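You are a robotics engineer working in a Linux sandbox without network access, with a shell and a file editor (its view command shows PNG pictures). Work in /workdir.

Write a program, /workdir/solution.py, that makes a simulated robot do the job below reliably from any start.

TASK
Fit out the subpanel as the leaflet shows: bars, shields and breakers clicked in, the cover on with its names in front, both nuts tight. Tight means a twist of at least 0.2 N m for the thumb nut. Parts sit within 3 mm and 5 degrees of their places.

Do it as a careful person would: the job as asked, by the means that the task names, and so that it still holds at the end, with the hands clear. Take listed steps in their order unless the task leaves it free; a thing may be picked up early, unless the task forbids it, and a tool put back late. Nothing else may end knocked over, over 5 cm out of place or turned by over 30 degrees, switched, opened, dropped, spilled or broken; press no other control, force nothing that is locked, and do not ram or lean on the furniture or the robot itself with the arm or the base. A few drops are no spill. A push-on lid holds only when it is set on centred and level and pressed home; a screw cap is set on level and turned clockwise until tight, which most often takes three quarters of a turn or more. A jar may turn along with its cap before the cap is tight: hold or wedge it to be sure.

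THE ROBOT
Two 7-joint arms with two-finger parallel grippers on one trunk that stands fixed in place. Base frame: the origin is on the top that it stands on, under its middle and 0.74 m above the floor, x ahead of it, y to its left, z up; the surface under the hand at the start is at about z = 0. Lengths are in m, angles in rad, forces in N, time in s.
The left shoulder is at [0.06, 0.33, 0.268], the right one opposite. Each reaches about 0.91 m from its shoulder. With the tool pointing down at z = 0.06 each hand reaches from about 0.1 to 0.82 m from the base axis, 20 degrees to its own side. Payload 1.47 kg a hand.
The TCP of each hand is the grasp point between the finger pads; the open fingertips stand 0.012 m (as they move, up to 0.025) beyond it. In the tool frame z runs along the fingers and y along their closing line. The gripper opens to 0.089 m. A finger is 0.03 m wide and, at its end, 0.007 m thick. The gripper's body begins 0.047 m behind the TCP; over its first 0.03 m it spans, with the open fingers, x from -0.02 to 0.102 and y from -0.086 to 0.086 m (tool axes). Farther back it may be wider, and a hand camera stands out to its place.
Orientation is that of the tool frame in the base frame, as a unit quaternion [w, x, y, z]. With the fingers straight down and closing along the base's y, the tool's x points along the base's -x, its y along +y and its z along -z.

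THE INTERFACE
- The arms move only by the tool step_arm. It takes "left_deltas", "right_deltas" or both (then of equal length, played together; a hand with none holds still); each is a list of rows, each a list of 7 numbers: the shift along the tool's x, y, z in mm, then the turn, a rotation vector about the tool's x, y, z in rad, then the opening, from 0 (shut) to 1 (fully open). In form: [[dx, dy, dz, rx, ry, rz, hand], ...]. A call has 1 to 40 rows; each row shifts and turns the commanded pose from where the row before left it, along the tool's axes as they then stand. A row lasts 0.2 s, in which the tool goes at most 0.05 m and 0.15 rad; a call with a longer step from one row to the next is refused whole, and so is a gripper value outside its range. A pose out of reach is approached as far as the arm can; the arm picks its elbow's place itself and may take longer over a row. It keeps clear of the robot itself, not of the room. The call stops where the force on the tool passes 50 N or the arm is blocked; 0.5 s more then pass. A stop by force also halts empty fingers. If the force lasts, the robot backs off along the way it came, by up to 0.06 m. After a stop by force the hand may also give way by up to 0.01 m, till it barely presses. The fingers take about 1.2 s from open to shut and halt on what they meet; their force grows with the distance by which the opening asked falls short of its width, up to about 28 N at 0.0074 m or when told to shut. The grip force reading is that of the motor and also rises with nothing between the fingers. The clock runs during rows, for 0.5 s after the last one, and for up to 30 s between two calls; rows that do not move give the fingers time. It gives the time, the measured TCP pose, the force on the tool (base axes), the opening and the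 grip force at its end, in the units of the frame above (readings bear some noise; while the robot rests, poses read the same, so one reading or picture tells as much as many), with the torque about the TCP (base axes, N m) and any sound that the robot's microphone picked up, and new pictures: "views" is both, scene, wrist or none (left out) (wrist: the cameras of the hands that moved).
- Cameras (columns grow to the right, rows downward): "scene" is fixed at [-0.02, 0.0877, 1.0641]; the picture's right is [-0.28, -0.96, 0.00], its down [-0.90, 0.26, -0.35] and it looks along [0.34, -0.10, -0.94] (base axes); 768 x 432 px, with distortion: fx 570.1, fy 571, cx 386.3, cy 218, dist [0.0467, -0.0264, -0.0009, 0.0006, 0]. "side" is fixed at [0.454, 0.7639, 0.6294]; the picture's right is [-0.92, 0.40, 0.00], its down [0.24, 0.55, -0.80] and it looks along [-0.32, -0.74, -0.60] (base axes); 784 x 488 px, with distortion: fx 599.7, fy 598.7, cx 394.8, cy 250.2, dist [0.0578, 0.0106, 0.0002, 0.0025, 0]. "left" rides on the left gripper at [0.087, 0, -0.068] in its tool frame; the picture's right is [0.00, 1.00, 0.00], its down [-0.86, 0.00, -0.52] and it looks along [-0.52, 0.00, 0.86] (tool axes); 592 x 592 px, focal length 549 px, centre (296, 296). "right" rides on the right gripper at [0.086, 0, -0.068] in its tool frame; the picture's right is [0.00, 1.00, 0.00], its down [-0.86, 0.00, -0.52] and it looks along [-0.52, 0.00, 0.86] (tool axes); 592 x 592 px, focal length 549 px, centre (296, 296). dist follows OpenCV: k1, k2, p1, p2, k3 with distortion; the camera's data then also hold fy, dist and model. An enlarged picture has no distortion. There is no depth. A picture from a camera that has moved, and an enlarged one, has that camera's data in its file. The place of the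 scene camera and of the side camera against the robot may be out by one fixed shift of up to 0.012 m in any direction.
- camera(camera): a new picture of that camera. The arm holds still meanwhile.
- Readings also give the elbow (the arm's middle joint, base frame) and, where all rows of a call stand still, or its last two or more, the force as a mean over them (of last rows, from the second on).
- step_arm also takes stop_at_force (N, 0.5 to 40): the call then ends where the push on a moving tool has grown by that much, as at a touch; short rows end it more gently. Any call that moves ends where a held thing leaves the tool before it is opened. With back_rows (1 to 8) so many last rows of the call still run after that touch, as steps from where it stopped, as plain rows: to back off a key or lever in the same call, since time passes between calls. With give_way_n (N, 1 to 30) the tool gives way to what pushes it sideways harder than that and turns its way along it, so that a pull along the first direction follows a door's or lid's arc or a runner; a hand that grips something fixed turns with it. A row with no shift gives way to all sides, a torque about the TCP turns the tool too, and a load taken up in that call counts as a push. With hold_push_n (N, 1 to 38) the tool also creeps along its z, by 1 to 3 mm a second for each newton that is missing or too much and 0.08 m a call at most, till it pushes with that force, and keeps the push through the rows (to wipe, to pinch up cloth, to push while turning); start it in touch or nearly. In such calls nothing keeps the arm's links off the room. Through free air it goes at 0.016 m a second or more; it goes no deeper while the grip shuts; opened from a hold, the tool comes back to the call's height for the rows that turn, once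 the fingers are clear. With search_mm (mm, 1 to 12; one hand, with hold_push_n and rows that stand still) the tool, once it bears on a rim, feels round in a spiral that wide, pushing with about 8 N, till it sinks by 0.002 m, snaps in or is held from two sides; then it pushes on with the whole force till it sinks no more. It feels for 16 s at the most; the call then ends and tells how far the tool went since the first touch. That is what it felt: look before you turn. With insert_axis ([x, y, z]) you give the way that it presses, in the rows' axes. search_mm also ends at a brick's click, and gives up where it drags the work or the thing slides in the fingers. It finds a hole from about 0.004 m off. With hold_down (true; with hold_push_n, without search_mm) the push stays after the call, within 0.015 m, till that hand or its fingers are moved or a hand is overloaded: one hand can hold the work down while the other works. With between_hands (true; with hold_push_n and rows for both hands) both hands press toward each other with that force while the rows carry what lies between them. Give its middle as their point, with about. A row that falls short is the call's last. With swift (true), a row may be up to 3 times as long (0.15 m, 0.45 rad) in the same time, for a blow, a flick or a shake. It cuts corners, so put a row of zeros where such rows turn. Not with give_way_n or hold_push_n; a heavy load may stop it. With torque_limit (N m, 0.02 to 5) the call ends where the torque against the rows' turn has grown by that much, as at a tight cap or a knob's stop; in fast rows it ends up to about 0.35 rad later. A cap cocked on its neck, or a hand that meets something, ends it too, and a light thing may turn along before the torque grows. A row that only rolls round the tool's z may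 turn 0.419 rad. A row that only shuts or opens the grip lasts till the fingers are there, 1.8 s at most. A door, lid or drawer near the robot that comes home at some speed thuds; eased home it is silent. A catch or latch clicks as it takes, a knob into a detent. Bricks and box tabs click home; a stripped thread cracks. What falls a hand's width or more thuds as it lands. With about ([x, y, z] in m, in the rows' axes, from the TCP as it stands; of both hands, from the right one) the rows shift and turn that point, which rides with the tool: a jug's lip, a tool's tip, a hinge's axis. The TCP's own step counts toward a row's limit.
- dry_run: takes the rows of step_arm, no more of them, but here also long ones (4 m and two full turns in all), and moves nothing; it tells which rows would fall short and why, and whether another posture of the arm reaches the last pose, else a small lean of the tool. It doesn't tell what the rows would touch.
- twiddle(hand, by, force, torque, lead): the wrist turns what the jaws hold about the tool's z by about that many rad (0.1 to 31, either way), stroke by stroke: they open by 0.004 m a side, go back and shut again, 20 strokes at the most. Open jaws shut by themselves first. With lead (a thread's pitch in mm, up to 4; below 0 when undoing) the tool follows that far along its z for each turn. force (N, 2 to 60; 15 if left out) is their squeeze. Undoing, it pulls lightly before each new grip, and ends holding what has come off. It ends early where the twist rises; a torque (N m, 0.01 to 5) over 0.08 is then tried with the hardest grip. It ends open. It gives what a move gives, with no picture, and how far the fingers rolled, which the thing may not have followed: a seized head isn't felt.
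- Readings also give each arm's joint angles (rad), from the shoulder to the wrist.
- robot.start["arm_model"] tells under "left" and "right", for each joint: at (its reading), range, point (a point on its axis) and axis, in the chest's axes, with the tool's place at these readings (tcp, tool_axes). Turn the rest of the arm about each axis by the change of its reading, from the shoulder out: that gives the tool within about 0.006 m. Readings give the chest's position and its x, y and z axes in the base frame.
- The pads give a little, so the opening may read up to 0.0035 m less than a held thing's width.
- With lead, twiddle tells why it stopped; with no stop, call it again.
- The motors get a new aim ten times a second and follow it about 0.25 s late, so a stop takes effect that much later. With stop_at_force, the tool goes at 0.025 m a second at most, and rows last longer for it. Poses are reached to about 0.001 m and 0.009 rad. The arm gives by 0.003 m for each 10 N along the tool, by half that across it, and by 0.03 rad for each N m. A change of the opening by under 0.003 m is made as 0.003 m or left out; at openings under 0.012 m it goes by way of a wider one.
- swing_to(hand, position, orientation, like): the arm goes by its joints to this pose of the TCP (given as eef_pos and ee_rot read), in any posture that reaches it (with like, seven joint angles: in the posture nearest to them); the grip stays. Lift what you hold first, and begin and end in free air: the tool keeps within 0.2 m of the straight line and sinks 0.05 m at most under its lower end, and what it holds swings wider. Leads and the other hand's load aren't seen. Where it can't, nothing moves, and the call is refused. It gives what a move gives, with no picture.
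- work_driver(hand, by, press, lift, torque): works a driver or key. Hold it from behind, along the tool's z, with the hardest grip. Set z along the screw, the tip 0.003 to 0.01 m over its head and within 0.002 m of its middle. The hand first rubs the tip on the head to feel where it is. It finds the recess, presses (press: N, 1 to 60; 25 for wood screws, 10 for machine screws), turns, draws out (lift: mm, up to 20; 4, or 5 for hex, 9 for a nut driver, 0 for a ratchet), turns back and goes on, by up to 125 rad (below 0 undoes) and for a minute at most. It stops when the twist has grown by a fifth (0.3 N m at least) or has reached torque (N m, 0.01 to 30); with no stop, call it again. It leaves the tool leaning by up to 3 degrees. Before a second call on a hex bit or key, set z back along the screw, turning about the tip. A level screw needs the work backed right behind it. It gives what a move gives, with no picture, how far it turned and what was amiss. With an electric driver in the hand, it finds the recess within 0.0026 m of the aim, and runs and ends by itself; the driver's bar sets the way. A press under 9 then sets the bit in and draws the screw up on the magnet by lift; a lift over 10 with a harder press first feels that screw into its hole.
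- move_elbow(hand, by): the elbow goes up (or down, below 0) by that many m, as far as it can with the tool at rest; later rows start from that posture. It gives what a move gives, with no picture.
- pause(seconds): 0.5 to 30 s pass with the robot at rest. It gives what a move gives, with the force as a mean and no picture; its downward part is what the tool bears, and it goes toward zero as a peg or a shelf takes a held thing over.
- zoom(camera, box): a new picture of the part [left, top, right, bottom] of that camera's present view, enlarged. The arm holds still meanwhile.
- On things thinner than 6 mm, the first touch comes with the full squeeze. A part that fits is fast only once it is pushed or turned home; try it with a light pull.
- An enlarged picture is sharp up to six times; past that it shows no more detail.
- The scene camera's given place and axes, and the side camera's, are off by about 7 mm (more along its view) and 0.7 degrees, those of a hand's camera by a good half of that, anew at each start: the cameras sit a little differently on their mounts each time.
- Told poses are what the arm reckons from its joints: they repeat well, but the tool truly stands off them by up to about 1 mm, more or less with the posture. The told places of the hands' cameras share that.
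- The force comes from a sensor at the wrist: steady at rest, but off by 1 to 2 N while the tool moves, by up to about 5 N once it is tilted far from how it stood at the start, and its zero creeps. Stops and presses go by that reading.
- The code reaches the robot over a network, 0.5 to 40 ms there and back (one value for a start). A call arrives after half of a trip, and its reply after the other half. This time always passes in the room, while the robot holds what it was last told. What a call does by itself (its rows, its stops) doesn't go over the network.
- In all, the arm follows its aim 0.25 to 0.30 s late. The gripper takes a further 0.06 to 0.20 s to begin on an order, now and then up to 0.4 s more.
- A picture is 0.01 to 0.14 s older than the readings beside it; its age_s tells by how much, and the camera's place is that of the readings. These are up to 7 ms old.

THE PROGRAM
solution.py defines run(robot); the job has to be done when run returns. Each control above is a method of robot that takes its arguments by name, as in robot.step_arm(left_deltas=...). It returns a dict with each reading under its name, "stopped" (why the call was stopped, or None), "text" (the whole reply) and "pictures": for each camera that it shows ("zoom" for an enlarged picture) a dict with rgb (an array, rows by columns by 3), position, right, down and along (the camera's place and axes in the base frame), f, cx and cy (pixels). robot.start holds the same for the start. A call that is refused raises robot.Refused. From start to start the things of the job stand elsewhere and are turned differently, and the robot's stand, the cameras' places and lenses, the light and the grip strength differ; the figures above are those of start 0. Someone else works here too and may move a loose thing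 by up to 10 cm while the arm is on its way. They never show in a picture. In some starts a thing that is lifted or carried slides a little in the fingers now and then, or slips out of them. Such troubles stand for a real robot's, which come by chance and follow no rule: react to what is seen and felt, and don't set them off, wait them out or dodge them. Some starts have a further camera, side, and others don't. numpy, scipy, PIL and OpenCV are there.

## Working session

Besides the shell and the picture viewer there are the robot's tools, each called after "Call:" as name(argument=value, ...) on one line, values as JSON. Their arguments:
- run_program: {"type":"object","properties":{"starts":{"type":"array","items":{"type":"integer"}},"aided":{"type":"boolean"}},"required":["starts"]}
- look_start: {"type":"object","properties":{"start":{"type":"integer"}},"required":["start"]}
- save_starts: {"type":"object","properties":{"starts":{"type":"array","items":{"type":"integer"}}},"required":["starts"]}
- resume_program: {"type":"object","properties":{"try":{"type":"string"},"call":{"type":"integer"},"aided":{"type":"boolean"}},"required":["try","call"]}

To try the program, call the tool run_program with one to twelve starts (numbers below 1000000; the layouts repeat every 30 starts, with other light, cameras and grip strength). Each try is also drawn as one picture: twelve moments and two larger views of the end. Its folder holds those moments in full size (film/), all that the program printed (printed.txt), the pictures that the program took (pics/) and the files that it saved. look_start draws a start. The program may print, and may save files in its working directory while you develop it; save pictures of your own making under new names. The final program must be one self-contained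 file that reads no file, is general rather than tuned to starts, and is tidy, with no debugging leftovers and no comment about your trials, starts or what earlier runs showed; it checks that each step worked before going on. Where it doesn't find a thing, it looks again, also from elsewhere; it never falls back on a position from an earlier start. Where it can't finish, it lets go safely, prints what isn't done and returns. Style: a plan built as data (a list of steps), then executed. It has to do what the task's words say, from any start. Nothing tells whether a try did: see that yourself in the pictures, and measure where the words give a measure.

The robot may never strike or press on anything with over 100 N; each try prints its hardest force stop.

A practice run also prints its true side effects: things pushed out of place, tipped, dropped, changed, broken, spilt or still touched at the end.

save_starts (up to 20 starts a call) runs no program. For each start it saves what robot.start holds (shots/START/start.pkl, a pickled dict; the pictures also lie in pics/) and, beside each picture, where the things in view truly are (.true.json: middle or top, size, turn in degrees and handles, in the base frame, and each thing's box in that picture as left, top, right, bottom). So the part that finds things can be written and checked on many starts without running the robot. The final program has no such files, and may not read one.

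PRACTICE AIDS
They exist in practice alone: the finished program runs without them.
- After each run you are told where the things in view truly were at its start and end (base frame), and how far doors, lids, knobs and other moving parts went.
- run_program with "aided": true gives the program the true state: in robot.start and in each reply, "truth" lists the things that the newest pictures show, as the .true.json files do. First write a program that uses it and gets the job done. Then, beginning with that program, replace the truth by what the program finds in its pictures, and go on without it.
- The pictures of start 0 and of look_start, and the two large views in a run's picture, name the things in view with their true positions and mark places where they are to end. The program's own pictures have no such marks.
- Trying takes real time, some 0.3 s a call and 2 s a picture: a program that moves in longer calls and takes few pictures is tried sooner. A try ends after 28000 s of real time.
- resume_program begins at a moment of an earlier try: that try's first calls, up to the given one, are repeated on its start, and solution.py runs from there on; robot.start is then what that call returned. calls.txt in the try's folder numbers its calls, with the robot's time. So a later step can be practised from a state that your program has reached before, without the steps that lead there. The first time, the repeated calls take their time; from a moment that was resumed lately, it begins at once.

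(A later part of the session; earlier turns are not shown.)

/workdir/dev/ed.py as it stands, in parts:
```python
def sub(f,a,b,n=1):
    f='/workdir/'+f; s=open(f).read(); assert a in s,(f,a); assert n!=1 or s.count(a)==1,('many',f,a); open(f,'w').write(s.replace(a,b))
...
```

```bash
cd /workdir; sed -n 1,420p src/f_skills.py
```

```text
# ---------------------------------------------------------------- moving and looking

MID_BENCH = np.array([360.0, 0.0])


class Mover:
    """Moves the hands about the bench and keeps its picture of the bench up to date."""

    def __init__(self, robot):
        self.robot = robot
        self.arms = [Arm(robot, "left"), Arm(robot, "right")]
        self.bench = Bench(self.arms)
        self.aimed = None

    def check(self, arm, stopped=None):
        """Keeps track of the load after a move, and raises Trouble if the move went wrong."""
        thing = arm.load
        if thing:
            thing.pose = arm.pose @ inverse(arm.grip.tool)
            if abs(arm.opening - arm.grip.width) > 4.5:
                thing.lost, arm.load = True, None
                raise Trouble(f"the {thing.kind.name} is not in the fingers")
        if stopped:
            raise Trouble(f"the {arm.side} arm was stopped ({stopped})")

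    def move(self, arm, *goals, **options):
        self.check(arm, arm.move(*goals, **options))
        if norm((arm.pose - goals[-1])[:3, 3]) > 10:
            raise Trouble(f"the {arm.side} hand fell short")

    def routes(self, arm, goal):
        """Lists of poses to swing through, the more direct ones first."""
        offsets = (0, 0), (50, 0), (110, 0), (20, 100), (190, 0), (100, 100)
        for start, end, detour in sorted(itertools.product(offsets, offsets, (0, 150)),
                                         key=lambda choice: np.hstack(choice).sum()):
            stops = [shift(*inward * unit(MID_BENCH - pose[:2, 3]), rise) @ pose
                     for pose, (rise, inward) in ((arm.pose, start), (goal, end))]
            if detour:
                heading = np.mean([arm.chain.attitude(stop)[1] for stop in stops])
                middle = (stops[0][1, 3] + stops[1][1, 3]) / 2
                stops.insert(1, shift(370, middle, 260) @ turn(Z * heading) @ DOWN)
            postures, strains = arm.chain.solve(stops)
            if not any(start):
                postures[0], strains[0] = arm.joints, 0
            if np.isfinite(strains).all():
                yield stops, postures

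    def free_route(self, arm, goal):
        """The most direct route that keeps clear of everything."""
        hand, at = self.bench.other(arm).solid
        points = np.vstack([self.bench.points(arm, arm.load), apply(at, hand.skin)])
        at_ends = np.array(list(self.bench.room_along(arm, [arm.pose, goal], points))) - 2

        def clear(tools, wanted):
            away = norm(np.array(tools)[:, None, :3, 3] - [arm.pose[:3, 3], goal[:3, 3]], axis=2)
            needs = (at_ends + away * wanted / 150).min(1).clip(None, wanted)
            return all(map(np.greater, self.bench.room_along(arm, tools, points), needs))

        step = step_between(arm.pose, goal)
        if norm(step[:3]) < 150 and norm(step[3:]) < 0.3 and clear(arm.path([goal], 15), 20):
            return [goal], [arm.joints]
        for wanted in (20, 8):
            for stops, postures in self.routes(arm, goal):
                legs = [np.linspace(start, end, int(np.abs(end - start).max() / 0.06) + 2)
                        for start, end in zip(postures, postures[1:])]
                tools = [*np.linspace(arm.pose, stops[0], 6), *np.linspace(stops[-1], goal, 6),
                         *arm.chain.forward(np.vstack(legs))[0]]
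                if clear(tools, wanted):
                    return stops, postures
        raise NoWay(f"the {arm.side} hand has no free way")

    def travel(self, arm, goal):
        """Takes the hand through free air to a pose."""
        stops, postures = self.free_route(arm, goal)
        if not np.allclose(stops[0], arm.pose):
            self.check(arm, arm.move(stops[0], stride=25))
        for stop, joints in zip(stops[1:], postures[1:]):
            self.swing_to(arm, stop, joints)
        if norm((arm.pose - goal)[:3, 3]) > 5:
            self.move(arm, goal)

    def swing_to(self, arm, goal, joints, halvings=3):
        """Swings to a posture, in shorter legs where the robot won't do it in one."""
        stopped = arm.swing_to(goal, joints)
        if not str(stopped).startswith("refused"):
            self.check(arm, stopped)
        elif halvings:
            halfway = (arm.joints + joints) / 2
            self.swing_to(arm, arm.chain.forward(halfway[None])[0][0], halfway, halvings - 1)
            self.swing_to(arm, goal, joints, halvings - 1)
        else:
            self.move(arm, goal, stride=15)

    def rise(self, arm, height):
        if arm.pose[2, 3] < height - 5:
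            self.check(arm, arm.move(shift(z=height - arm.pose[2, 3]) @ arm.pose, stride=20))

    def park(self, arm):
        """Takes a hand out of the other's way; a load stays over the table."""
        x, y, z = (330, 470, 200) if arm.load else (170, 700, 230)
        rest = shift(x, arm.sign * y, z) @ turn(Z * (180 + arm.sign * 60) * DEG) @ DOWN
        if norm(step_between(arm.pose, rest)) > 20:
            self.travel(arm, rest)

    def observe(self, arm, target, distance, slant, bearings):
        """Views of a target from as many of these bearings, in degrees, as the arm can take."""
        self.park(self.bench.other(arm))
        if not arm.load:
            arm.open_to(FULL_OPENING)
        facing = np.pi + arm.chain.bearing(shift(*target) @ DOWN)
        for bearing in bearings:
            tool = viewpoint(target, distance, facing + arm.sign * bearing * DEG, slant * DEG)
            if (np.isfinite(arm.chain.solve([tool])[1][0])
                    and min(self.bench.room_along(arm, [tool], self.bench.points(arm, arm.load))) > 15):
                with contextlib.suppress(NoWay):
                    self.travel(arm, tool)
                    yield arm.look()

    def scout(self, target):
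        """The free arm that is nearest to a target."""
        return min(self.arms, key=lambda arm: (bool(arm.load), norm(target - arm.chain.shoulder)))

    def scan(self, spot):
        """Pairs of views, first of a spot and then of all the bench from there outward."""
        sweep = lattice((300, 130, 470), (0, 250, -250, 500, -500), 0)
        for target in [spot * (1, 1, 0), *sorted(sweep, key=lambda at: norm(at - spot))]:
            looks = self.observe(self.scout(target), target, 430, 12, (-90, 45, 135, 0, 90))
            views = list(itertools.islice(looks, 2))
            if views:
                yield views

    def locate(self, views, thing):
        """Looks for a lost thing in some views, and from close by where they leave a doubt."""
        def lies_flat():
            return (np.abs(pose[2, :3]).max() > np.cos(3 * DEG)
                    and (thing.kind is COVER or apply(pose, thing.shape.skin)[:, 2].min() < BOARD + 3))

        certainty, pose = self.bench.sighting(views, thing.kind)
        if certainty > POSSIBLE and not (certainty > SURE and lies_flat()):
            middle, distance = apply(pose, thing.shape.middle), 220 + thing.shape.radius
            looks = self.observe(self.scout(middle), middle, distance, 20, (-120, 0, 120, 60, -60))
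            close = list(itertools.islice(looks, 3))
            certainty, pose = self.bench.sighting((close + views)[:3], thing.kind, middle)
        if certainty > LIKELY:
            thing.pose, thing.lost = pose, False
        elif thing.seat is not None:
            match = examine(views, thing.kind, thing.seat, slack(1, 1, 1, 1), self.bench.solids())
            thing.pose, thing.lost = thing.seat, not present(match)
        thing.seat = None

    def hunt(self, spot):
        """Checks the things round a spot and finds the lost ones; gives the last views."""
        for views in self.scan(spot):
            self.bench.verify(views)
            for thing in self.bench.lost:
                self.locate(views, thing)
            if not self.bench.lost:
                return views
        raise Trouble("not found: " + ", ".join(thing.kind.name for thing in self.bench.lost))

    def survey(self):
        """Finds all things, calibrates the hand cameras on the box and reads the leaflet."""
        bench = self.bench = Bench(self.arms)
        for arm in self.arms:
            x, _, z = arm.pose[:3, 3]
            arm.move(shift(min(0, 380 - x), 0, max(0, 300 - z)) @ arm.pose)
        box = self.find_box()
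        order = self.read_leaflet()
        sides = [COVER, GROUND_BAR, NEUTRAL_BAR], order + 2 * [SHIELD, NUT]
        for arm, kinds in zip(self.arms, sides):
            self.calibrate(arm)
            spot = np.array([290, box.pose[1, 3] + arm.sign * 290, 0])
            bench.things += [Thing(kind, shift(*spot), lost=True) for kind in kinds]
            bench.views += self.hunt(spot)
        spot = 480, box.pose[1, 3] - 330, 0
        bench.views += self.observe(self.arms[1], spot, 430, 20, (-90, 90))
        bench.fixtures = np.vstack([bench.fixtures, find_cloth(bench.views, bench.solids())])
        return order

    def find_box(self):
        box = Thing(BOX, shift(310, 20), lost=True)
        self.bench.things.append(box)
        for view in itertools.chain.from_iterable(self.scan(box.middle)):
            certainty, pose = self.bench.sighting([view], BOX)
            if certainty > LIKELY:
                box.pose, box.lost = pose, False
                return box
        raise Trouble("the box is not to be seen")

    def calibrate(self, arm):
        """Measures on the box how a camera sits on its hand."""
        box = self.bench.box
        views = list(self.observe(arm, box.middle - 15 * Z, 300, 25, (-135, -45, 45, 135)))
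        if len(views) < 3:
            raise Trouble(f"the {arm.side} hand cannot look round the box")
        guesses = [next(sightings([view], BOX, [], box.middle)).pose for view in views]
        mount, pose = fit_mount(views, BOX_SHAPE, guesses)
        if fit(views, BOX_SHAPE, pose, slack(0.3, 0.3, 0.1, 0.1)).support < 0.55:
            raise Trouble(f"the views of the {arm.side} camera do not agree")
        arm.mount, box.pose = mount, pose
        self.bench.views += views

    def read_leaflet(self):
        """Finds the leaflet behind the box and reads the order of the breakers from it."""
        arm, middle = self.arms[0], self.bench.box.pose[1, 3]
        self.park(self.bench.other(arm))
        for aside in (-40, -120, 40, -240, 160):
            self.travel(arm, viewpoint((540, middle + aside, 100), 480, 0, 40 * DEG))
            view = arm.look()
            for certainty, pose in sightings([view], LEAFLET, self.bench.solids()):
                order = read_order(view, pose)
                if order and certainty > LIKELY:
                    self.bench.things.append(Thing(LEAFLET, pose))
                    return order
        raise Trouble("the leaflet could not be read")

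    def match(self, view, thing, doubts):
        """The best match near a thing's pose; a turned lookalike has to be clearly better."""
        screens = self.bench.solids(thing)
        matches = [(examine([view], thing.kind, thing.pose @ flip, doubt, screens), 0.12 * i + 0.03 * j)
                   for i, flip in enumerate([np.eye(4), *thing.kind.lookalikes])
                   for j, doubt in enumerate(doubts)]
        return max(matches, key=lambda entry: merit(entry[0]) - entry[1])[0]

    def sight(self, view, thing, doubt):
        """Checks that a thing is where it should be, and notes its pose exactly."""
        best = rival = self.match(view, thing, [doubt])
        if present(best) and best.support < 0.65:
            screens = self.bench.solids(thing)
            pose = next(sightings([view], thing.kind, screens, thing.middle)).pose
            rival = examine([view], thing.kind, pose, doubt, screens)
        if not present(best) or min(rival.support - best.support, merit(rival) - merit(best)) > 0.15:
            thing.lost = all(arm.load is not thing for arm in self.arms)
            raise Trouble(f"the {thing.kind.name} is not where it was")
        thing.pose = best.pose

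    def sight_box(self, view):
        self.sight(view, self.bench.box, slack(1.5, 1, 0.2, 0.7))


# ---------------------------------------------------------------- handling

HAND_OVER_COST, SET_DOWN_COST = 3.0, 14.0


class Handler(Mover):
    """Takes things up and changes the grip on them until they can go to their seats."""

    def take(self, arm, thing, grip, tool):
        """Looks closely at a thing, then grips it."""
        arm.open_to(grip.width + GAP)
        self.aimed = arm, tool
        self.travel(arm, tool @ shift(z=-STANDOFF))
        view, before = arm.look(), thing.pose
        view.screens.append(self.bench.other(arm).solid)
        self.sight(view, thing, slack(2, 2, 1, 3))
        change = thing.pose @ inverse(before)
        if norm(turn_of(change)) > 0.3:
            raise Trouble(f"the {thing.kind.name} lies another way")
        self.move(arm, change @ tool @ shift(z=-45))
        touched = arm.move(change @ tool, stride=4, stop_at_force=8)
        if norm((arm.pose - change @ tool)[:3, 3]) > 7.5:
            raise Trouble(f"the fingers did not get round the {thing.kind.name}")
        if touched:
            arm.move(shift(z=0.5) @ arm.pose)
        arm.open_to(0)
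        arm.load, arm.grip = thing, grip._replace(tool=inverse(thing.pose) @ arm.pose)
        self.check(arm)

    def gauge(self, arm, view):
        """Measures how the load sits in the fingers; it may have slid."""
        thing = arm.load
        best = self.match(view, thing, [slack_in(arm.pose, (slide, 0.6, slide), (1, 2 * slide, 1))
                                        for slide in (1.5, 5)])
        if best.support > 0.35:
            thing.pose = best.pose
            arm.grip = arm.grip._replace(tool=inverse(best.pose) @ arm.pose)

    def let_go(self, arm):
        arm.open_to(arm.grip.width + GAP)
        arm.load = None
        self.move(arm, arm.pose @ shift(z=-STANDOFF), stride=20)

    def seat_cost(self, arm, thing, grip, seat):
        """How awkward it is to bring a thing to its seat in this grip."""
        if grip.tool[2, 2] > -np.cos(32 * DEG):
            return np.inf
        return self.bench.best_tool(arm, thing, grip, seat)[0]

    def meetings(self, giver, thing, given, taken):
        """Poses of a thing in the air at which both hands have it, each from its own side."""
        ahead = unit(given.tool[:3, 2] - taken.tool[:3, 2])
        up = -unit(given.tool[:3, 2] + taken.tool[:3, 2] - 1e-3 * given.tool[:3, 0])
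        axes = shift(*thing.shape.middle)
        axes[:3, :3] = np.stack([ahead, np.cross(up, ahead), up], 1)
        choices = lattice((280, 360), (0, 190), (0, 25), (0, -35, 35), (0, -15, 15))
        return [shift(x, giver.sign * y, 180) @ turn(Y * lean * DEG)
                @ turn(Z * (heading - giver.sign * 90) * DEG) @ turn(Y * tilt * DEG) @ inverse(axes)
                for x, y, lean, heading, tilt in choices]

    def plan_hand_over(self, giver, thing, given, seat):
        """The cost, the other hand's grip and the thing's pose for a hand-over."""
        taker, best = self.bench.other(giver), (np.inf, None, None)
        in_the_way = apply(given.tool, hand_shape(round(given.width + GAP)).skin)
        for taken in thing.kind.grips:
            if (not taken.firm or taken.penalty >= best[0]
                    or given.tool[:3, 2] @ taken.tool[:3, 2] > 0.35):
                continue
            cost = taken.penalty + crowding(taken.tool, taken.width, in_the_way)
            if cost < best[0]:
                cost += self.seat_cost(taker, thing, taken, seat)
            if cost >= best[0]:
                continue
            poses = np.array(self.meetings(giver, thing, given, taken))
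            hands = (giver, given), (taker, taken)
            strains = sum(arm.chain.solve(poses @ grip.tool @ way)[1] / 4
                          for arm, grip in hands for way in APPROACH[::3])
            strains += ramp(norm((poses[:, :3, 3] - self.bench.box.middle)[:, :2], axis=1), 200, 120)
            for i in np.argsort(strains):
                if cost + strains[i] < best[0] and all(
                        crowding(poses[i] @ grip.tool, grip.width,
                                 self.bench.points(arm, thing), BOARD) < 0.2 for arm, grip in hands):
                    best = cost + strains[i], taken, poses[i]
        return best

    def hand_over(self, giver, taken, pose):
        thing, taker = giver.load, self.bench.other(giver)
        self.travel(giver, pose @ giver.grip.tool)
        self.gauge(giver, giver.look())
        self.take(taker, thing, taken, thing.pose @ taken.tool)
        self.let_go(giver)
        self.park(giver)

    def placements(self, arm):
        """Tool poses that put the load on a free spot, the upright and easy ones first."""
        thing, grip, options = arm.load, arm.grip, []
        points = self.bench.points(arm, thing)
        for rank, spot in enumerate(itertools.islice(self.bench.free_spots(arm, thing), 4)):
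            for stance in thing.kind.stances:
                centred = stance @ shift(*-thing.shape.middle)
                rest = shift(z=-apply(centred, thing.shape.skin)[:, 2].min()) @ centred
                poses = [shift(*spot) @ heading @ rest @ twin
                         for heading in twins(24) for twin in thing.kind.twins]
                for tools in np.array_split(poses @ grip.tool, 4):
                    cost, i = easiest(arm, tools, grip.width, points, 0)
                    options.append((cost + 0.5 * rank - 10 * stance[2, 2], tools[i]))
        return [tool for cost, tool in sorted(options, key=first) if np.isfinite(cost)]

    def set_down(self, arm, seat=None):
        """Puts the load down; with a seat, such that it has an easy way on to that."""
        thing, tools = arm.load, self.placements(arm)
        if not tools:
            raise Trouble(f"there is no free spot for the {thing.kind.name}")

        def leads_on(tool):
            thing.pose = tool @ inverse(arm.grip.tool)
            return seat is None or self.plan_pick([thing], seat)[0] < SET_DOWN_COST

        tool = next(filter(leads_on, tools[:10]), tools[0])
        self.check(arm)
        self.park(self.bench.other(arm))
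        self.aimed = arm, tool
        self.travel(arm, shift(z=STANDOFF) @ tool)
        self.move(arm, shift(z=BOARD + 4) @ tool, stride=4, stop_at_force=8)
        arm.move(shift(z=-2) @ tool, stride=0.7, stop_at_force=4)
        self.check(arm)
        self.let_go(arm)
        self.sight(arm.look(), thing, slack(2, 2, 1, 3))

    def drag(self, thing):
        """Draws a thing out of a tight spot with the shut fingertips on top of it."""
        heights = thing.points[:, 2]
        top = shift(*thing.points[heights > heights.max() - 2, :2].mean(0), heights.max())
        top[:3, :3] = self.bench.box.pose[:3, :3]
        tools = [top @ heading @ DOWN @ shift(*offset) for heading in twins(12)
                 for offset in lattice((0, -11, 11), (0, -5, 5), -tip_reach(0))]
        points = self.bench.points(self.arms[0], thing)
        points = points[(points[:, 2] > heights.min() + 2) & (norm(points - top[:3, 3], axis=1) < 250)]

        def jam(way):
            return sum(ramp(thing.shape.near(thing.pose, points - way * share, 15)[1],
                            15 * share, -3).sum() for share in (0.3, 0.6, 1))

        ways = sorted((apply(heading, 30 * top[:3, 0]) for heading in twins(16)), key=jam)
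        for way, arm in itertools.product(ways[:8], self.arms):
            swept = np.vstack([points - way * share for share in (0, 0.5, 1)])
            cost, i = easiest(arm, tools, 0, swept, 0)
            if np.isfinite(cost):
                self.touch(arm, tools[i])
                pressed = shift(z=-1.5) @ arm.pose
                arm.move(pressed, shift(*way) @ pressed, stride=2, stop_at_force=12)
                self.rise(arm, 170)
                thing.lost = True
                self.hunt(thing.middle)
                return
        raise Trouble(f"no finger reaches the {thing.kind.name}")

    def touch(self, arm, tool):
        """Lowers the shut fingers on to something; tells whether they met it."""
        self.park(self.bench.other(arm))
        self.aimed = arm, tool
        arm.open_to(0)
        self.travel(arm, shift(z=STANDOFF) @ tool)
        return (arm.move(shift(z=5) @ tool, stride=4, stop_at_force=6)
                or arm.move(shift(z=-4) @ tool, stride=0.7, stop_at_force=3))

    def plan_pick(self, things, seat, spare=False):
        """The least cost to get one of the things to the seat, and how to take it up for that."""
        ways = []
        for thing, arm in itertools.product(things, self.arms):
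            for grip in self.bench.open_grips(arm, thing) if spare else thing.kind.grips:
                cost, tool = self.bench.best_tool(arm, thing, grip, thing.pose)
                ways.append((cost + grip.penalty, arm, thing, grip, tool))
        least, best = np.inf, None
        for cost, arm, thing, grip, tool in sorted(ways, key=first):
            if cost >= least:
                break
            regrips = 1 + ramp(grip.tool[2, 2], -0.7, 1)
            onward = min(SET_DOWN_COST * regrips, self.seat_cost(arm, thing, grip, seat))
            if HAND_OVER_COST < min(onward, least - cost):
```

```bash
cd /workdir; sed -n 420,460p src/f_skills.py; cat src/d_motion.py src/e_bench.py
```

```text
            if HAND_OVER_COST < min(onward, least - cost):
                onward = min(onward, HAND_OVER_COST + self.plan_hand_over(arm, thing, grip, seat)[0])
            if cost + onward < least:
                least, best = cost + onward, (arm, thing, grip, tool)
        return least, best

    def pick(self, kind, seat):
        """Takes up a thing of this kind; one that has fallen into the box comes first."""
        for _ in range(4):
            things = [thing for thing in self.bench.all(kind) if self.bench.in_box(thing)]
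            things = things or self.bench.all(kind)
            way = self.plan_pick(things, seat)[1] or self.plan_pick(things, seat, spare=True)[1]
            if way:
                break
            self.drag(things[0])
        else:
            raise Trouble(f"no grip reaches the {kind.name}")
        arm = way[0]
        self.park(self.bench.other(arm))
        self.take(*way)
        if arm.move(shift(z=10) @ arm.pose, stride=2, stop_at_force=9):
            self.check(arm)
            self.let_go(arm)
            raise Trouble(f"the {kind.name} is stuck")
        self.rise(arm, arm.pose[2, 3] + STANDOFF - 10)
        return arm

    def fetch(self, kind, seat):
        """Gets a thing of this kind into a hand that can bring it to the seat."""
        for _ in range(5):
            arm = next((arm for arm in self.arms if arm.load), None) or self.pick(kind, seat)
            if np.isfinite(self.seat_cost(arm, arm.load, arm.grip, seat)):
                return arm
            cost, taken, pose = self.plan_hand_over(arm, arm.load, arm.grip, seat)
            if np.isfinite(cost):
                self.hand_over(arm, taken, pose)
            else:
                self.set_down(arm, seat)
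        raise Trouble(f"no grip on the {kind.name} reaches its seat")


# ---------------------------------------------------------------- arms

FULL_OPENING = 88.9
TOOL_GIVE, JOINT_GIVE = (0.15, 0.15, 0.3), 0.85e-6


class Chain:
    """The kinematics of one arm, for many poses at once."""

    def __init__(self, model, chest):
        self.at = np.array(model["at"])
        self.low, self.high = np.array(model["range"]).T
        self.axes = unit(np.array(model["axis"]))
        self.points = (np.array(model["point"]) + chest) * 1000
        self.tool = shift(*(np.array(model["tcp"]) + chest) * 1000)
        self.tool[:3, :3] = Rotation.from_matrix(np.array(model["tool_axes"]).T).as_matrix()
        self.shoulder = self.points[0]
        self.sense = np.sign(self.axes[0, 2])

    def forward(self, joints):
        """The tool's poses and the Jacobians."""
        link = np.tile(np.eye(4), (len(joints), 1, 1))
        axes, points = [], []
        for axis, point, angles in zip(self.axes, self.points, (joints - self.at).T):
            axes.append(link[:, :3, :3] @ axis)
            points.append(link[:, :3, :3] @ point + link[:, :3, 3])
            hinge = np.tile(np.eye(4), (len(joints), 1, 1))
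            hinge[:, :3, :3] = Rotation.from_rotvec(np.outer(angles, axis)).as_matrix()
            hinge[:, :3, 3] = point - hinge[:, :3, :3] @ point
            link = link @ hinge
        tools, axes = link @ self.tool, np.stack(axes, 1)
        levers = tools[:, None, :3, 3] - np.stack(points, 1)
        return tools, np.concatenate([np.cross(axes, levers), axes], 2).transpose(0, 2, 1)

    def bearing(self, tool):
        """The direction from the shoulder to the wrist, seen from above."""
        wrist = apply(tool, (0, 0, -247)) - self.shoulder
        return np.arctan2(wrist[1], wrist[0])

    def attitude(self, tool, roll=0.0):
        """The tool's lean and its heading, wound as the wrist is when rolled by about roll."""
        lean = swing(-Z, tool[:3, 2])
        ahead = -(turn(-lean) @ tool)[:3, 0]
        expected = np.pi + self.bearing(tool) - self.sense * roll
        return lean, expected + wrap(np.arctan2(ahead[1], ahead[0]) - expected)

    def solve(self, tools):
        """Easy postures for these poses, and how strained they are (infinite out of reach)."""
        tools = np.array(tools)
        joints = np.tile([0.0, -0.3, 0.0, 2.2, 0.0, 1.2, 0.0], (len(tools), 1))
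        for row, tool in zip(joints, tools):
            row[0] = self.sense * self.bearing(tool)
            row[6] = self.sense * (np.pi + self.bearing(tool) - self.attitude(tool)[1])
        scale = np.array([1, 1, 1, 250, 250, 250.0])
        ease = np.array([0, 0, 1, 0, 0.4, 0, 0])
        slack = np.array([0.3, 0.5, 0.3, 0.15, 0.3, 0.3, 0.3])
        for _ in range(25):
            reached, jacobians = self.forward(joints)
            miss = np.c_[tools[:, :3, 3] - reached[:, :3, 3],
                         turn_of(tools @ inverse(reached))] * scale
            jacobians = jacobians * scale[:, None]
            over = joints - np.clip(joints, self.low + slack, self.high - slack)
            stiffness = 0.5 + ease + 30 * (over != 0)
            normal = jacobians.transpose(0, 2, 1) @ jacobians + stiffness[:, None] * np.eye(7)
            pull = np.einsum("nij,ni->nj", jacobians, miss) - ease * joints - 30 * over
            step = np.linalg.solve(normal, pull[..., None])[..., 0]
            joints += step / np.maximum(1, np.abs(step).max(1, keepdims=True) / 0.4)
        strain = (ease * joints ** 2).sum(1) + 2 * ((over / slack) ** 2).sum(1)
        strain += (2 * ramp(joints[:, 3], 1.2, 0.7) ** 2 + ramp(joints[:, 5], 0.25, -0.1)
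                   + 0.05 * joints[:, 6] ** 2)
        good = (norm(miss, axis=1) < 1) & (np.abs(over) < 0.75 * slack).all(1)
        return joints, np.where(good & (joints[:, 3] > 0.7), strain, np.inf)


class Arm:
    """One arm with its gripper and camera."""

    def __init__(self, robot, side):
        self.robot, self.side, self.reply = robot, side, robot.start
        self.chain = Chain(robot.start["arm_model"][side], robot.start["chest position"])
        self.asked = self.opening
        self.mount = np.eye(4)
        self.sign = np.sign(self.chain.shoulder[1])
        self.load = self.grip = None
        self.clicked = False
        self.setbacks = []

    def reading(self, name):
        return np.array(self.reply[f"{self.side}_{name}"], float)

    @property
    def pose(self):
        pose = shift(*self.reading("eef_pos") * 1000)
        pose[:3, :3] = Rotation.from_quat(np.roll(self.reading("ee_rot"), -1)).as_matrix()
        return pose

    @property
    def opening(self):
        return float(self.reading("opening")) * 1000

    @property
    def joints(self):
        return self.reading("joint angles")

    @property
    def solid(self):
        return hand_shape(round(self.opening)), self.pose

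    def call(self, control, **arguments):
        """Runs one of the robot's controls; tells why it was stopped, if it was."""
        try:
            self.reply = control(**arguments)
        except self.robot.Refused as refusal:
            return f"refused: {refusal}"
        self.clicked |= any(sound in str(self.reply.get("heard")) for sound in ("snap", "click"))
        return self.reply["stopped"]

    def look(self):
        picture = self.robot.camera(camera=self.side)["pictures"][self.side]
        return View(picture, self.mount, [self.solid])

    def path(self, goals, stride=35.0, twist=0.13):
        """Poses a row apart through the goals, turning the way that the wrist has room for."""
        poses, joints = [self.pose], self.joints
        lean, heading = self.chain.attitude(poses[0], joints[6] + joints[4] * np.cos(joints[5]))
        for goal in goals:
            origin = poses[-1][:3, 3]
            new_lean, new_heading = self.chain.attitude(goal)
            way = goal[:3, 3] - origin
            if abs(wrap(new_heading - heading)) < 0.3 and norm(way[:2]) < 60:
                new_heading = heading + wrap(new_heading - heading)
            angle = norm(new_lean - lean) + abs(new_heading - heading)
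            count = int(max(norm(way) / stride, angle / twist)) + 1
            poses += [shift(*(origin + share * way)) @ turn(lean + share * (new_lean - lean))
                      @ turn(Z * (heading + share * (new_heading - heading))) @ DOWN
                      for share in np.arange(1, count + 1) / count]
            lean, heading = new_lean, new_heading
        return poses

    def rows(self, poses):
        steps = [inverse(start) @ end for start, end in zip(poses, poses[1:])]
        hand = np.clip(self.asked / FULL_OPENING, 0, 1)
        return [np.r_[step[:3, 3], turn_of(step), hand].tolist() for step in steps]

    def play(self, rows, **options):
        for first in range(0, len(rows), 40):
            deltas = {f"{self.side}_deltas": rows[first:first + 40]}
            stopped = self.call(self.robot.step_arm, **deltas, **options)
            if stopped:
                return stopped
        return None

    def move(self, *goals, stride=35.0, **options):
        return self.play(self.rows(self.path(goals, stride)), **options)

    def open_to(self, opening):
        if opening != self.asked:
            self.asked = opening
            self.play(self.rows([np.eye(4)] * 2))

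    def press(self, force):
        """Presses straight down and eases off again; the aim allows for how the arm gives."""
        axes, levers = self.pose[:3, :3], self.chain.forward(self.joints[None])[1][0, :3]
        way = -unit((axes * TOOL_GIVE @ axes.T + JOINT_GIVE * levers @ levers.T)[2])
        for push, rows in ((min(-force * way[2], 38), 10), (1.5, 6)):
            if self.play(self.rows([np.eye(4)] * (rows + 1)), hold_push_n=float(push),
                         insert_axis=(way @ axes).tolist()):
                break

    def feel_in(self):
        """Feels round in a spiral till the load sinks in."""
        self.play(self.rows([np.eye(4)] * 11), hold_push_n=10, search_mm=4,
                  insert_axis=(-self.pose[2, :3]).tolist())

    def swing_to(self, goal, joints):
        attitude = np.roll(Rotation.from_matrix(goal[:3, :3]).as_quat(), 1)
        return self.call(self.robot.swing_to, hand=self.side, like=joints.tolist(),
                         position=(goal[:3, 3] / 1000).tolist(), orientation=attitude.tolist())


LENS = shift(86.5, 0, -68.3) @ turn(Y * -31.1 * DEG)


def viewpoint(target, distance, heading, slant):
    """The tool pose from which the hand camera sees the target, slant off the vertical."""
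    return (shift(*target) @ turn(Z * heading) @ turn(Y * -slant) @ DOWN
            @ shift(z=-distance) @ inverse(LENS))


# ---------------------------------------------------------------- the bench

GAP, STANDOFF = 7.0, 70.0
POSSIBLE, LIKELY, SURE = 0.35, 0.58, 0.75
APPROACH = [shift(z=-back) for back in (0, 20, 45, STANDOFF)]
SHOULDER_SHAPE = Shape([disc(240, -50, 60, "white")], 7.0)
# Behind the table stand a wall, with fittings that jut out over it, and shelves.
BACK_FENCE = lattice(590, range(-900, 900, 20), range(170, 700, 20))


class Thing:
    """A thing on the bench; the pose of a lost one is where it was last known to be.

    While it is over its seat, it may fall into that, where it hardly stands out.
    """

    def __init__(self, kind, pose, lost=False):
        self.kind, self.pose, self.lost, self.seat = kind, pose, lost, None

    @property
    def shape(self):
        return self.kind.shape

    @property
    def points(self):
        return apply(self.pose, self.shape.skin)

    @property
    def middle(self):
        return apply(self.pose, self.shape.middle)

    def attach(self, part, seat):
        """Makes a fitted part one with this thing."""
        prisms = self.shape.prisms + [prism.moved(seat) for prism in part.shape.prisms]
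        self.kind = self.kind._replace(shape=Shape(prisms, self.shape.spacing))


def hand_clearance(tool, opening, points, floor=-np.inf):
    """The room round the hand; the farther from the fingertips, the more is kept in reserve."""
    hand = hand_shape(round(opening))
    near, distances = hand.near(tool, points, 25)
    heights = hand.skin @ tool[2, :3] + tool[2, 3] - floor
    behind = np.minimum(np.r_[near[:, 2], hand.skin[:, 2]], 0)
    return min((np.r_[distances, heights] + 0.06 * behind).min(), 25)


def crowding(tool, width, points, floor=-np.inf, ways=APPROACH):
    """The cost of the room to grip or let go at a tool pose and to move these ways from it."""
    room = hand_clearance(tool, width, points, floor)
    for way in ways:
        if room > 0.7:
            room = min(room, hand_clearance(tool @ way, width + GAP * (width > 0), points, floor))
    return 2 / room if room > 0.7 else np.inf


def easiest(arm, tools, width, points, floor, ways=APPROACH):
    """The cost and the index of the best of some tool poses; the cost is infinite if none does."""
    tools = np.array(tools)
    chosen, best = np.flatnonzero(tools[:, 2, 2] < -0.3), (np.inf, 0)
    if len(chosen):
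        stops = tools[chosen], tools[chosen] @ ways[-1], shift(z=STANDOFF) @ tools[chosen]
        strains = arm.chain.solve(np.concatenate(stops))[1].reshape(len(stops), -1).max(0)
        for setback in arm.setbacks:
            strains += 1.5 * (np.abs((tools[chosen] - setback) @ shift(100, 100, 100)[:, 3]).max(1) < 30)
        for strain, i in sorted(zip(strains, chosen)):
            if strain + 0.3 < best[0]:
                best = min(best, (strain + crowding(tools[i], width, points, floor, ways), i))
    return best


class Bench:
    """Where everything is, as far as it is known."""

    def __init__(self, arms):
        self.arms, self.things, self.views = arms, [], []
        posts = [disc(110, 0, 40, "black"), disc(70, 0, 600, "black"),
                 block(120, 60, 0, 130, "black", 50)]
        for arm in arms:
            x, y, height = arm.chain.shoulder
            posts += [disc(148, 0, 45, "white", x, y), disc(136, 45, 90, "white", x, y),
                      disc(120, 90, height + 60, "white", x, y)]
        self.posts = Shape(posts, 5.0), np.eye(4)
        self.fixtures = np.vstack([self.posts[0].skin, BACK_FENCE])

    def all(self, kind):
        return [thing for thing in self.things if thing.kind.name == kind.name]

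    @property
    def box(self):
        return self.all(BOX)[0]

    @property
    def lost(self):
        return [thing for thing in self.things if thing.lost]

    def other(self, arm):
        return self.arms[arm is self.arms[0]]

    def solids(self, *without):
        return [(thing.shape, thing.pose) for thing in self.things
                if not thing.lost and thing not in without]

    def points(self, arm, *without):
        """Points on all that an arm has to keep clear of, but for the other hand."""
        return np.vstack([self.fixtures, SHOULDER_SHAPE.skin + self.other(arm).chain.shoulder]
                         + [apply(pose, shape.skin) for shape, pose in self.solids(*without)])

    def best_tool(self, arm, thing, grip, pose, ways=APPROACH):
        """The cost and the tool pose of the easiest way to hold a thing at a pose with a grip."""
        tools = [pose @ twin @ grip.tool for twin in thing.kind.twins]
        if min(tool[2, 2] for tool in tools) > -0.3:
            return np.inf, None
        floor = min(apply(pose, thing.shape.skin)[:, 2].min(), BOARD)
        cost, index = easiest(arm, tools, grip.width, self.points(arm, thing), floor, ways)
        return cost, tools[index]

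    def open_grips(self, arm, thing):
        """The spare grips that have the most room on a thing as it lies."""
        points = self.points(arm, thing)
        points = points[norm(points - thing.middle, axis=1) < 200]
        floor, own, found = min(thing.points[:, 2].min(), BOARD), thing.points, []
        for grip in spare_grips(thing.kind):
            tools = [thing.pose @ twin @ grip.tool for twin in thing.kind.twins]
            tools = [tool for tool in tools if tool[2, 2] < -0.5]
            if tools and hand_clearance(tools[0], grip.width + GAP, own) > 0:
                cost = min(crowding(tool, grip.width, points, floor) for tool in tools)
                found.append((cost + grip.penalty + 2 * tools[0][2, 2], grip))
        return [grip for cost, grip in sorted(found, key=first)[:40] if np.isfinite(cost)]

    def in_box(self, thing):
        place = apply(inverse(self.box.pose), thing.middle)
        return (np.abs(place[:2]) < BOX_SHAPE.high[:2] + 5).all()

    def room_along(self, arm, tools, points):
        """The least room round the hand and its load at each of these tool poses."""
        floor = 100 if self.lost else BOARD
        for tool in tools:
            room = hand_clearance(tool, arm.opening, points, floor)
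            if arm.load:
                pose = tool @ inverse(arm.grip.tool)
                room = min(arm.load.shape.near(pose, points, 25)[1].min(initial=room),
                           apply(pose, arm.load.shape.skin)[:, 2].min() - floor)
            yield room

    def sighting(self, views, kind, spot=None):
        """The best match in some views for a thing of this kind that is not a known one."""
        best = Sighting(0.0, None)
        for seen in sightings(views, kind, [*self.solids(), self.posts], spot):
            best = max(best, seen, key=first)
            if best.certainty > SURE:
                break
        return best

    def verify(self, views):
        """Counts things as lost that are missing from the views."""
        for thing in self.things:
            screens = [*self.solids(thing), self.posts]
            if (not thing.lost and thing.kind is not LEAFLET
                    and all(arm.load is not thing for arm in self.arms)
                    and min(view.shows(thing.shape, thing.pose, screens) for view in views) > 0.6):
                match = examine(views, thing.kind, thing.pose, slack(1, 1, 0.2, 1), screens)
                thing.lost = not present(match) or thing is self.box and match.support < 0.6

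    def free_spots(self, arm, thing):
        """Places on bare, even wood with room for a thing, the handiest first."""
        spots = lattice(range(180, 500, 20), range(-660, 660, 20), 0)
        room = cKDTree(self.points(arm, thing)[:, :2]).query(spots[:, :2])[0] - thing.shape.radius
        reach = norm((spots - arm.chain.shoulder)[:, :2], axis=1)
        costs = (norm(spots - thing.middle, axis=1) + 300 * ramp(room, 60, 15)
                 + 300 * ramp(reach, 280, 220))
        patch = lattice(*[np.linspace(-1, 1, 15)] * 2, 0)
        patch = patch[norm(patch, axis=1) < 1] * (thing.shape.radius + 8)
        given = []
        for i in np.argsort(costs):
            if room[i] < 15 or not 220 < reach[i] < 640 or any(norm(spots[i] - old) < 50
                                                               for old in given):
                continue
            for view in self.views:
                if view.sees(spots[i] + patch).all():
                    pixels = view.project(spots[i] + patch)
                    dim, bright = np.percentile(view.sample("value", pixels), (3, 97))
                    if dim > 0.8 * bright and view.sample("foreign", pixels).mean() < 0.15:
                        given.append(spots[i])
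                        yield spots[i]
                        break
```

```bash
cd /workdir; cat src/a_geometry.py; sed -n 1,130p src/c_vision2.py
```

```text
"""Fits out the subpanel: bars, shields, breakers, cover and thumb nuts.

Every thing has a solid model that is matched to the pictures of the hand cameras. Lengths
are in mm and angles in rad; a pose is a 4 x 4 matrix, in the base frame unless said otherwise.
"""
import contextlib
import functools
import itertools
import operator
from collections import Counter, namedtuple

import cv2
import numpy as np
from scipy.ndimage import gaussian_filter1d, maximum_filter1d
from scipy.spatial import cKDTree
from scipy.spatial.distance import cdist
from scipy.spatial.transform import Rotation


class Trouble(Exception):
    """A step did not work out."""


class NoWay(Trouble):
    """A hand cannot get to a pose."""


# ---------------------------------------------------------------- geometry

X, Y, Z = np.eye(3)
DEG = np.pi / 180
DOWN = np.diag([-1.0, 1.0, -1.0, 1.0])
norm = np.linalg.norm
inverse = np.linalg.inv
first = operator.itemgetter(0)


def shift(x=0.0, y=0.0, z=0.0):
    pose = np.eye(4)
    pose[:3, 3] = x, y, z
    return pose


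def turn(vector):
    pose = np.eye(4)
    pose[:3, :3] = cv2.Rodrigues(np.array(vector, float))[0]
    return pose


def turn_of(pose):
    return Rotation.from_matrix(pose[..., :3, :3]).as_rotvec()


def apply(pose, points):
    return np.asarray(points, float) @ pose[:3, :3].T + pose[:3, 3]


def nudged(pose, step):
    """The pose shifted by step[:3] and turned about its own origin by step[3:]."""
    origin = pose[:3, 3]
    return shift(*(origin + step[:3])) @ turn(step[3:6]) @ shift(*-origin) @ pose


def step_between(start, goal):
    """The step with which nudged takes start to goal."""
    return np.r_[goal[:3, 3] - start[:3, 3], turn_of(goal @ inverse(start))]


def unit(vectors):
    return vectors / (norm(vectors, axis=-1, keepdims=True) + 1e-12)


def swing(start, goal):
    """The shortest turn, as a vector, that takes one direction to another."""
    axis = np.cross(start, goal)
    return unit(axis) * np.arctan2(norm(axis), start @ goal)


def wrap(angle):
    return (angle + np.pi) % (2 * np.pi) - np.pi


def ramp(value, zero, one):
    return np.clip((value - zero) / (one - zero), 0, 1)


def lattice(*axes):
    """All combinations of the values along the axes, one to a row."""
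    return np.stack(np.meshgrid(*axes), -1).reshape(-1, len(axes)).astype(float)


def spread(low, high, spacing):
    """The middles of equal cells between low and high."""
    count = max(1, int(round((high - low) / spacing)))
    return low + (np.arange(count) + 0.5) * (high - low) / count


# ---------------------------------------------------------------- the kinds of things

Grip = namedtuple("Grip", "tool width penalty firm")
Kind = namedtuple("Kind", "name shape cues stances twins lookalikes grips pokes pinches",
                  defaults=([np.eye(4)], [], [], [], []))
LEANS = (0, 15, -15, 30, -30, 45, -45)
ABOUT_FACE, UPSIDE_DOWN = turn(Z * np.pi), turn(X * np.pi)


def grips(closing, width, approach, tips, leans=(0,), firm=False):
    """Tool poses in a thing's frame, such that the fingers end level with one of the tips.

    In a firm grip the fingertips stand on a shoulder of the thing, so they can press it home.
    """
    found = []
    for (rank, tip), lean, sign in itertools.product(enumerate(tips), leans, (1, -1)):
        tool, angle = shift(*tip), sign * lean * DEG
        tool[:3, :3] = np.stack([sign * np.cross(closing, approach), sign * closing, approach], 1)
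        corner = -np.sign(angle) * 15
        tool = (tool @ shift(corner * np.cos(2 * angle)) @ turn(Y * angle)
                @ shift(-corner, 0, -tip_reach(width)))
        found.append(Grip(tool, width, 0.1 * rank + abs(angle) + 1.5 * (not firm), firm))
    return found


def spare_grips(kind):
    """Grips from all sides and with the pads' corners, for a thing that lies in a tight spot."""
    for (closing, width, centre), angle in itertools.product(kind.pinches, range(0, 360, 15)):
        approach = turn(closing * angle * DEG)[:3, :3] @ np.roll(closing, 1)
        for aside, bite in itertools.product((0, -11, 11), (8, 3)):
            tip = centre + bite * approach + aside * np.cross(closing, approach)
            for grip in grips(closing, width, approach, [tip]):
                yield grip._replace(penalty=3 + (abs(aside) - bite) / 20)


def twins(count):
    """The turns about its z that leave a thing as it was."""
    return [turn(Z * 2 * np.pi * i / count) for i in range(count)]


def stances(*tilts):
    """The ways in which a thing comes to rest, from their turns in degrees."""
    return [turn(tilt * DEG) for tilt in tilts]


def bar_kind(name, colour, cues):
    shape = bar_shape(colour)
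    holds = (grips(Y, 8, -Z, [(0, 0, 13.2)], (0, 10, -10, 20, -20), firm=True)
             + grips(X, 70, -Z, [(0, 0, 2.5)], LEANS))
    for sign in (1, -1):
        holds += grips(X, 70, sign * Y, [(0, sign * 3, 6)], LEANS)
        holds += grips(Z, 23, sign * Y, [(x, sign * 3, 11.5) for x in (0, 18, -18)], LEANS)
    pinches = [(X, 70, (0, 0, 6))] + [(closing, width, (x, 0, z)) for x in (0, -27, 27)
                                      for closing, width, z in ((Y, 11, 8), (Z, 23, 11.5))]
    return Kind(name, shape, cues, stances(0 * X, 90 * X), twins(2), [], holds,
                grips(Y, 0, -Z, [(0, 0, 23)]), pinches)


def breaker_kind(name, colour):
    shape = breaker_shape(colour)
    holds = (grips(X, 46, -Z, [(0, -6, 42), (0, 6, 42)], firm=True)
             + grips(Y, 25, -Z, [(0, 0, 26)], LEANS))
    for sign in (1, -1):
        holds += grips(X, 76, sign * Y, [(0, sign * 7, z) for z in (20, 8, 36)], LEANS)
        holds += grips(Z, 52, sign * Y, [(-15, sign * 7, 26)], LEANS[:3])
        holds += grips(Y, 25, sign * X, [(-sign * 14, 0, 21)], LEANS[:3])
    pinches = [(X, 76, (0, 0, 14)), (X, 76, (0, 0, 32)), (Z, 52, (-15, 0, 26))]
    pinches += [(Y, 25, at) for at in ((0, 0, 14), (0, 0, 40), (-26, 0, 24), (26, 0, 24))]
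    return Kind(name, shape, [Cue(colour, [colour], 0.7), Cue("dark", ["black"], 0.3)],
                stances(0 * X, 90 * X, -90 * X, 90 * Y, -90 * Y), twins(1), [ABOUT_FACE], holds,
                grips(X, 0, -Z, [(-7, -6, 52), (-7, 6, 52)]), pinches)


def round_kind(name, shape, cues):
    width, height = 2 * shape.prisms[0].offsets[0], max(prism.high for prism in shape.prisms)
    holds = (grips(Y, width, -Z, [(0, 0, 4)], (0, 12, -12, 24, -24, 36, -36))[::2]
             + grips(Y, width, Z, [(0, 0, height - 3)], LEANS)[::2]
             + grips(Y, width, X, [(width / 2 - 3, 0, height / 2)], (*LEANS, 60, -60)))
    return Kind(name, shape, cues, stances(0 * X, 90 * X, 180 * X), twins(24),
                [shift(z=height) @ UPSIDE_DOWN], holds, grips(Y, 0, -Z, [(0, 0, height)])[:1],
                [(Y, width, (0, 0, 10)), (Z, height, (0, 0, height / 2))])


LEAFLET = Kind("leaflet", LEAFLET_SHAPE, [Cue("paper", ["paper"], 1.0)], stances(59.3 * X))
BOX = Kind("box", BOX_SHAPE,
           [Cue("foreign", ["grey", "black", "green", "red", "blue", "metal"], 0.4),
            Cue("green", ["green"], 0.3), Cue("bright", ["copper", "white"], 0.3)], stances(0 * X))
COVER = Kind("cover", COVER_SHAPE,
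             [Cue("grey", ["grey", "black", "white"], 0.5), Cue("brass", ["yellow"], 0.3),
              Cue("white", ["white"], 0.2)], stances(0 * X),
             grips=grips(Y, 8, -Z, [(0, 60, 5.5), (0, -60, 5.5)], firm=True))
SHIELD = round_kind("lug shield", SHIELD_SHAPE, [Cue("yellow", ["yellow", "bore"], 1.0)])
NUT = round_kind("thumb nut", NUT_SHAPE,
                 [Cue("dark", ["black"], 0.35), Cue("black", ["black"], 0.45),
                  Cue("brass", ["brass"], 0.3)])
NEUTRAL_BAR = bar_kind("neutral bar", "white",
                       [Cue("white", PALE, 0.5), Cue("grey", PALE, 0.5), Cue("green", PALE, -1.0)])
GROUND_BAR = bar_kind("ground bar", "green",
                      [Cue("green", ["green"], 0.75), Cue("grey", ["metal"], 0.25)])
BREAKERS = {colour: breaker_kind(f"{amps} A breaker", colour)
            for amps, colour in ((15, "blue"), (20, "red"), (30, "green"))}


# ---------------------------------------------------------------- finding things

Match = namedtuple("Match", "pose colour support")
Sighting = namedtuple("Sighting", "certainty pose")
SOURCES = {"red": ["red", "copper"], "green": ["green"], "blue": ["blue"], "white": PALE,
           "yellow": ["yellow", "bore"], "brass": ["brass", "yellow", "copper"], "black": ["black"]}


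def merit(match):
    return match.colour + match.support


def present(match):
    return match.support + 0.4 * match.colour > 0.6


def examine(views, kind, pose, doubt, screens):
    """Fits a thing's pose to some views and rates the match."""
    found = fit(views, kind.shape, pose, doubt, screens)
    colours = [colour_score(view, kind.shape, found.pose, kind.cues, screens) for view in views]
    shares = [view.shows(kind.shape, found.pose, screens) + 1e-3 for view in views]
    return Match(found.pose, float(np.average(colours, weights=shares)), found.support)


class Clues:
    """What a view tells of where a kind of thing lies, leaving out what known solids explain."""
```

```bash
cd /workdir/dev; python3 - <<'E'
from ed import *
sub('c_vision2.py','[(0, -6, 42), (0, 6, 42)], firm=True)','[(0, -7.5, 42), (0, 7.5, 42)], firm=True)')
E
cat ed.py; cat t_full.py; cat debug.py; cat lg.sh cx.sh; ./build.sh
```

```text
def sub(f,a,b,n=1):
    f='/workdir/'+f; s=open(f).read(); assert a in s,(f,a); assert n!=1 or s.count(a)==1,('many',f,a); open(f,'w').write(s.replace(a,b))
def between(f,a,z,b):
    f='/workdir/'+f; s=open(f).read(); i=s.index(a); j=s.index(z,i) if z else len(s); open(f,'w').write(s[:i]+b+s[j:])
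NAMES={'subpanel box':'box','panel cover':'cover','lug shield':'lug shield','thumb nut':'thumb nut','neutral bar':'neutral bar','ground bar':'ground bar','fifteen amp breaker':'15 A breaker','twenty amp breaker':'20 A breaker','thirty amp breaker':'30 A breaker'}
OBS=[]; _W=[]
_print=print
def print(*a,**k):
    _print(*a,**k)
    if 'file' not in k: log('!!',*a)
def terr(name,shape,pose):
    T=[t for t in (_W[0].robot.truth or []) if NAMES.get(t['name'])==name]; c=apply(pose,shape.middle)
    if not T: return ''
    t=min(T,key=lambda t:norm(np.array(t['centre'])*1000-c)); return f"ERR {(c-np.array(t['centre'])*1000).round(1)} tilt {t['tilt']}/{np.arccos(np.clip(pose[2,2],-1,1))/DEG:.0f}"
def wrap_(cls,name,before=None,after=None):
    fn=getattr(cls,name)
    def w(self,*a,**k):
        t0=_tm.process_time(); x=before(self,*a,**k) if before else None
        r=fn(self,*a,**k)
        if after: after(self,r,x,_tm.process_time()-t0,*a,**k)
        return r
    setattr(cls,name,w)
def _lk(s,v,x,t): v.call=s.robot.n; v.hand=[(a.opening,a.pose) for a in _W[0].arms]; OBS.append(dict(call=v.call,side=s.side,mount=s.mount,hand=v.hand,things=[(t.kind.name,t.pose,t.lost) for t in _W[0].bench.things],done=list(_DONE))); _pk.dump(OBS,open('obs.pkl','wb'))
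_DONE=[]; _V=[0]
wrap_(Arm,'look',after=_lk)
wrap_(Thing,'attach',lambda s,p,seat:_DONE.append((p.kind.name,seat)))
wrap_(Mover,'__init__',after=lambda s,*a:_W.append(s))
wrap_(Fitter,'carry_out',lambda s,step:log('==',step.title,f'cpu {_tm.process_time():.0f}'))
_examine=examine
def examine(views,kind,pose,doubt,screens):
    r=_examine(views,kind,pose,doubt,screens)
    if not _V[0]: log('   fit',kind.name,fstep(step_between(pose,r.pose)),f'{r.colour:.2f}/{r.support:.2f}',terr(kind.name,kind.shape,r.pose))
    return r
_sightings=sightings
def sightings(views,kind,solids,spot=None):
    g=_sightings(views,kind,solids,spot)
    while True:
        _V[0]+=1; q=next(g,None)
        if q: m=_examine(views,kind,q.pose,slack(.1,.1,.1,.1),solids)
        _V[0]-=1
        if q is None: return
        log('   seen',kind.name,[v.call for v in views],f'{q.certainty:.2f} {m.colour:.2f}/{m.support:.2f}',apply(q.pose,kind.shape.middle).round().astype(int),terr(kind.name,kind.shape,q.pose))
        yield q
wrap_(Mover,'locate',after=lambda s,r,x,t,v,q:log('   found' if not q.lost else '   still lost',q.kind.name,q.middle.round(1),terr(q.kind.name,q.shape,q.pose)))
wrap_(Bench,'verify',lambda s,v:[t for t in s.things if not t.lost],lambda s,r,x,t,v:[log('   missing',q.kind.name) for q in x if q.lost])
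wrap_(Handler,'take',lambda s,arm,th,g,tool:log('  take',arm.side,th.kind.name,th.middle.round(),'w',g.width,'dir',g.tool[:3,2].round(2),f'cpu {_tm.process_time():.0f}'))
wrap_(Handler,'hand_over',lambda s,g,t,p:log('  hand_over',fmt(p)))
wrap_(Handler,'set_down',lambda s,*a:log('  set_down'))
wrap_(Mover,'survey',after=lambda s,r,x,t:log('survey',f'{t:.0f}s',[k.name[:2] for k in r],[fmt(a.mount) for a in s.arms]))
_run=run
def run(robot):
    try: _run(Spy(robot))
    except Exception: log(_tb.format_exc()); raise


# ---- development harness
import pickle as _pk, time as _tm, traceback as _tb
np.set_printoptions(precision=2, suppress=True, linewidth=200)
_LOG = []
def log(*a):
    with open('log.txt', 'a') as f: print(*a, file=f)
def fmt(p): return f"{p[:3,3].round(1)} r{(turn_of(p)/DEG).round(1)}"
def fstep(s): return f"{s[:3].round(2)} {(s[3:]/DEG).round(2)}"
class Spy:
    def __init__(s, r): s._r = r; s.start = r.start; s.Refused = r.Refused; s.n = 0; s.truth = r.start.get('truth')
    def __getattr__(s, name):
        fn = getattr(s._r, name)
        def call(**kw):
            s.n += 1
            try: r = fn(**kw)
            except s.Refused as e:
                log(f'  #{s.n} {name} REFUSED', e); raise
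            if r.get('truth'): s.truth = r['truth']
            opt = {k: v for k, v in kw.items() if 'deltas' not in k and k not in ('position', 'orientation', 'like', 'insert_axis')}
            side = kw.get('hand') or ('left' if 'left_deltas' in kw else 'right')
            extra = {k: str(v).split('; the commanded')[0].replace('the force on the tool changed by as much as was asked','touch') for k, v in r.items() if v and not k.startswith(('left_', 'right_', 'chest')) and 'joints allow' not in k and 'stopped in' not in k and k not in ('text', 'truth', 'pictures', 'time_s', 'taken')}
            if side + '_eef_pos' in r:
                log(f"  #{s.n} {name[:5]} {side[0]} t{r['time_s']} p{(np.array(r[side+'_eef_pos'])*1000).round(1)} F{r[side+'_force']} M{r[side+'_torque']} o{r[side+'_opening']*1000:.1f}/{r[side+'_finger_force']} q{np.array(r[side+'_joint angles'])}", opt or '', extra or '')
            else: log(f'  #{s.n} {name}', opt or '', extra or '')
            for p in r.get('pictures', {}).values(): p['call'] = s.n
            return r
        return call
#!/bin/bash
# events of a run
for d in /workdir/runs/$1*; do echo "##### $d"; sed -n '/^survey/,$p' $d/log.txt | grep -E "${2:-DROP|!!|seen|lost|missing|Error|  File}" | sed 's/ the commanded.*//; s/the force on the tool changed by as much as was asked/touch/; s/  */ /g; s/breaker/br/g' | cut -c1-${3:-150}; done
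#!/bin/bash
# cx.sh RUN PATTERN before after [nth] [width]
f=$(ls /workdir/runs/$1*/log.txt|head -1); n=$(grep -n "$2" $f | sed -n "${5:-1}p" | cut -d: -f1); sed -n "$((n-$3)),$((n+$4))p" $f | sed "s/ q\[[^]]*\]//; s/ M\[[^]]*\]//; s/{'hand': '[a-z]*'}//; s/{'camera': '[a-z]*'}//; s/  */ /g; s/ the commanded.*//; s/ t[0-9.]* / /" | cut -c1-${6:-200}; echo ...Traceback (most recent call last):
  File "<stdin>", line 2, in <module>
  File "/workdir/dev/ed.py", line 2, in sub
    f='/workdir/'+f; s=open(f).read(); assert a in s,(f,a); assert n!=1 or s.count(a)==1,('many',f,a); open(f,'w').write(s.replace(a,b))
                       ~~~~^^^
FileNotFoundError: [Errno 2] No such file or directory: '/workdir/c_vision2.py'
```

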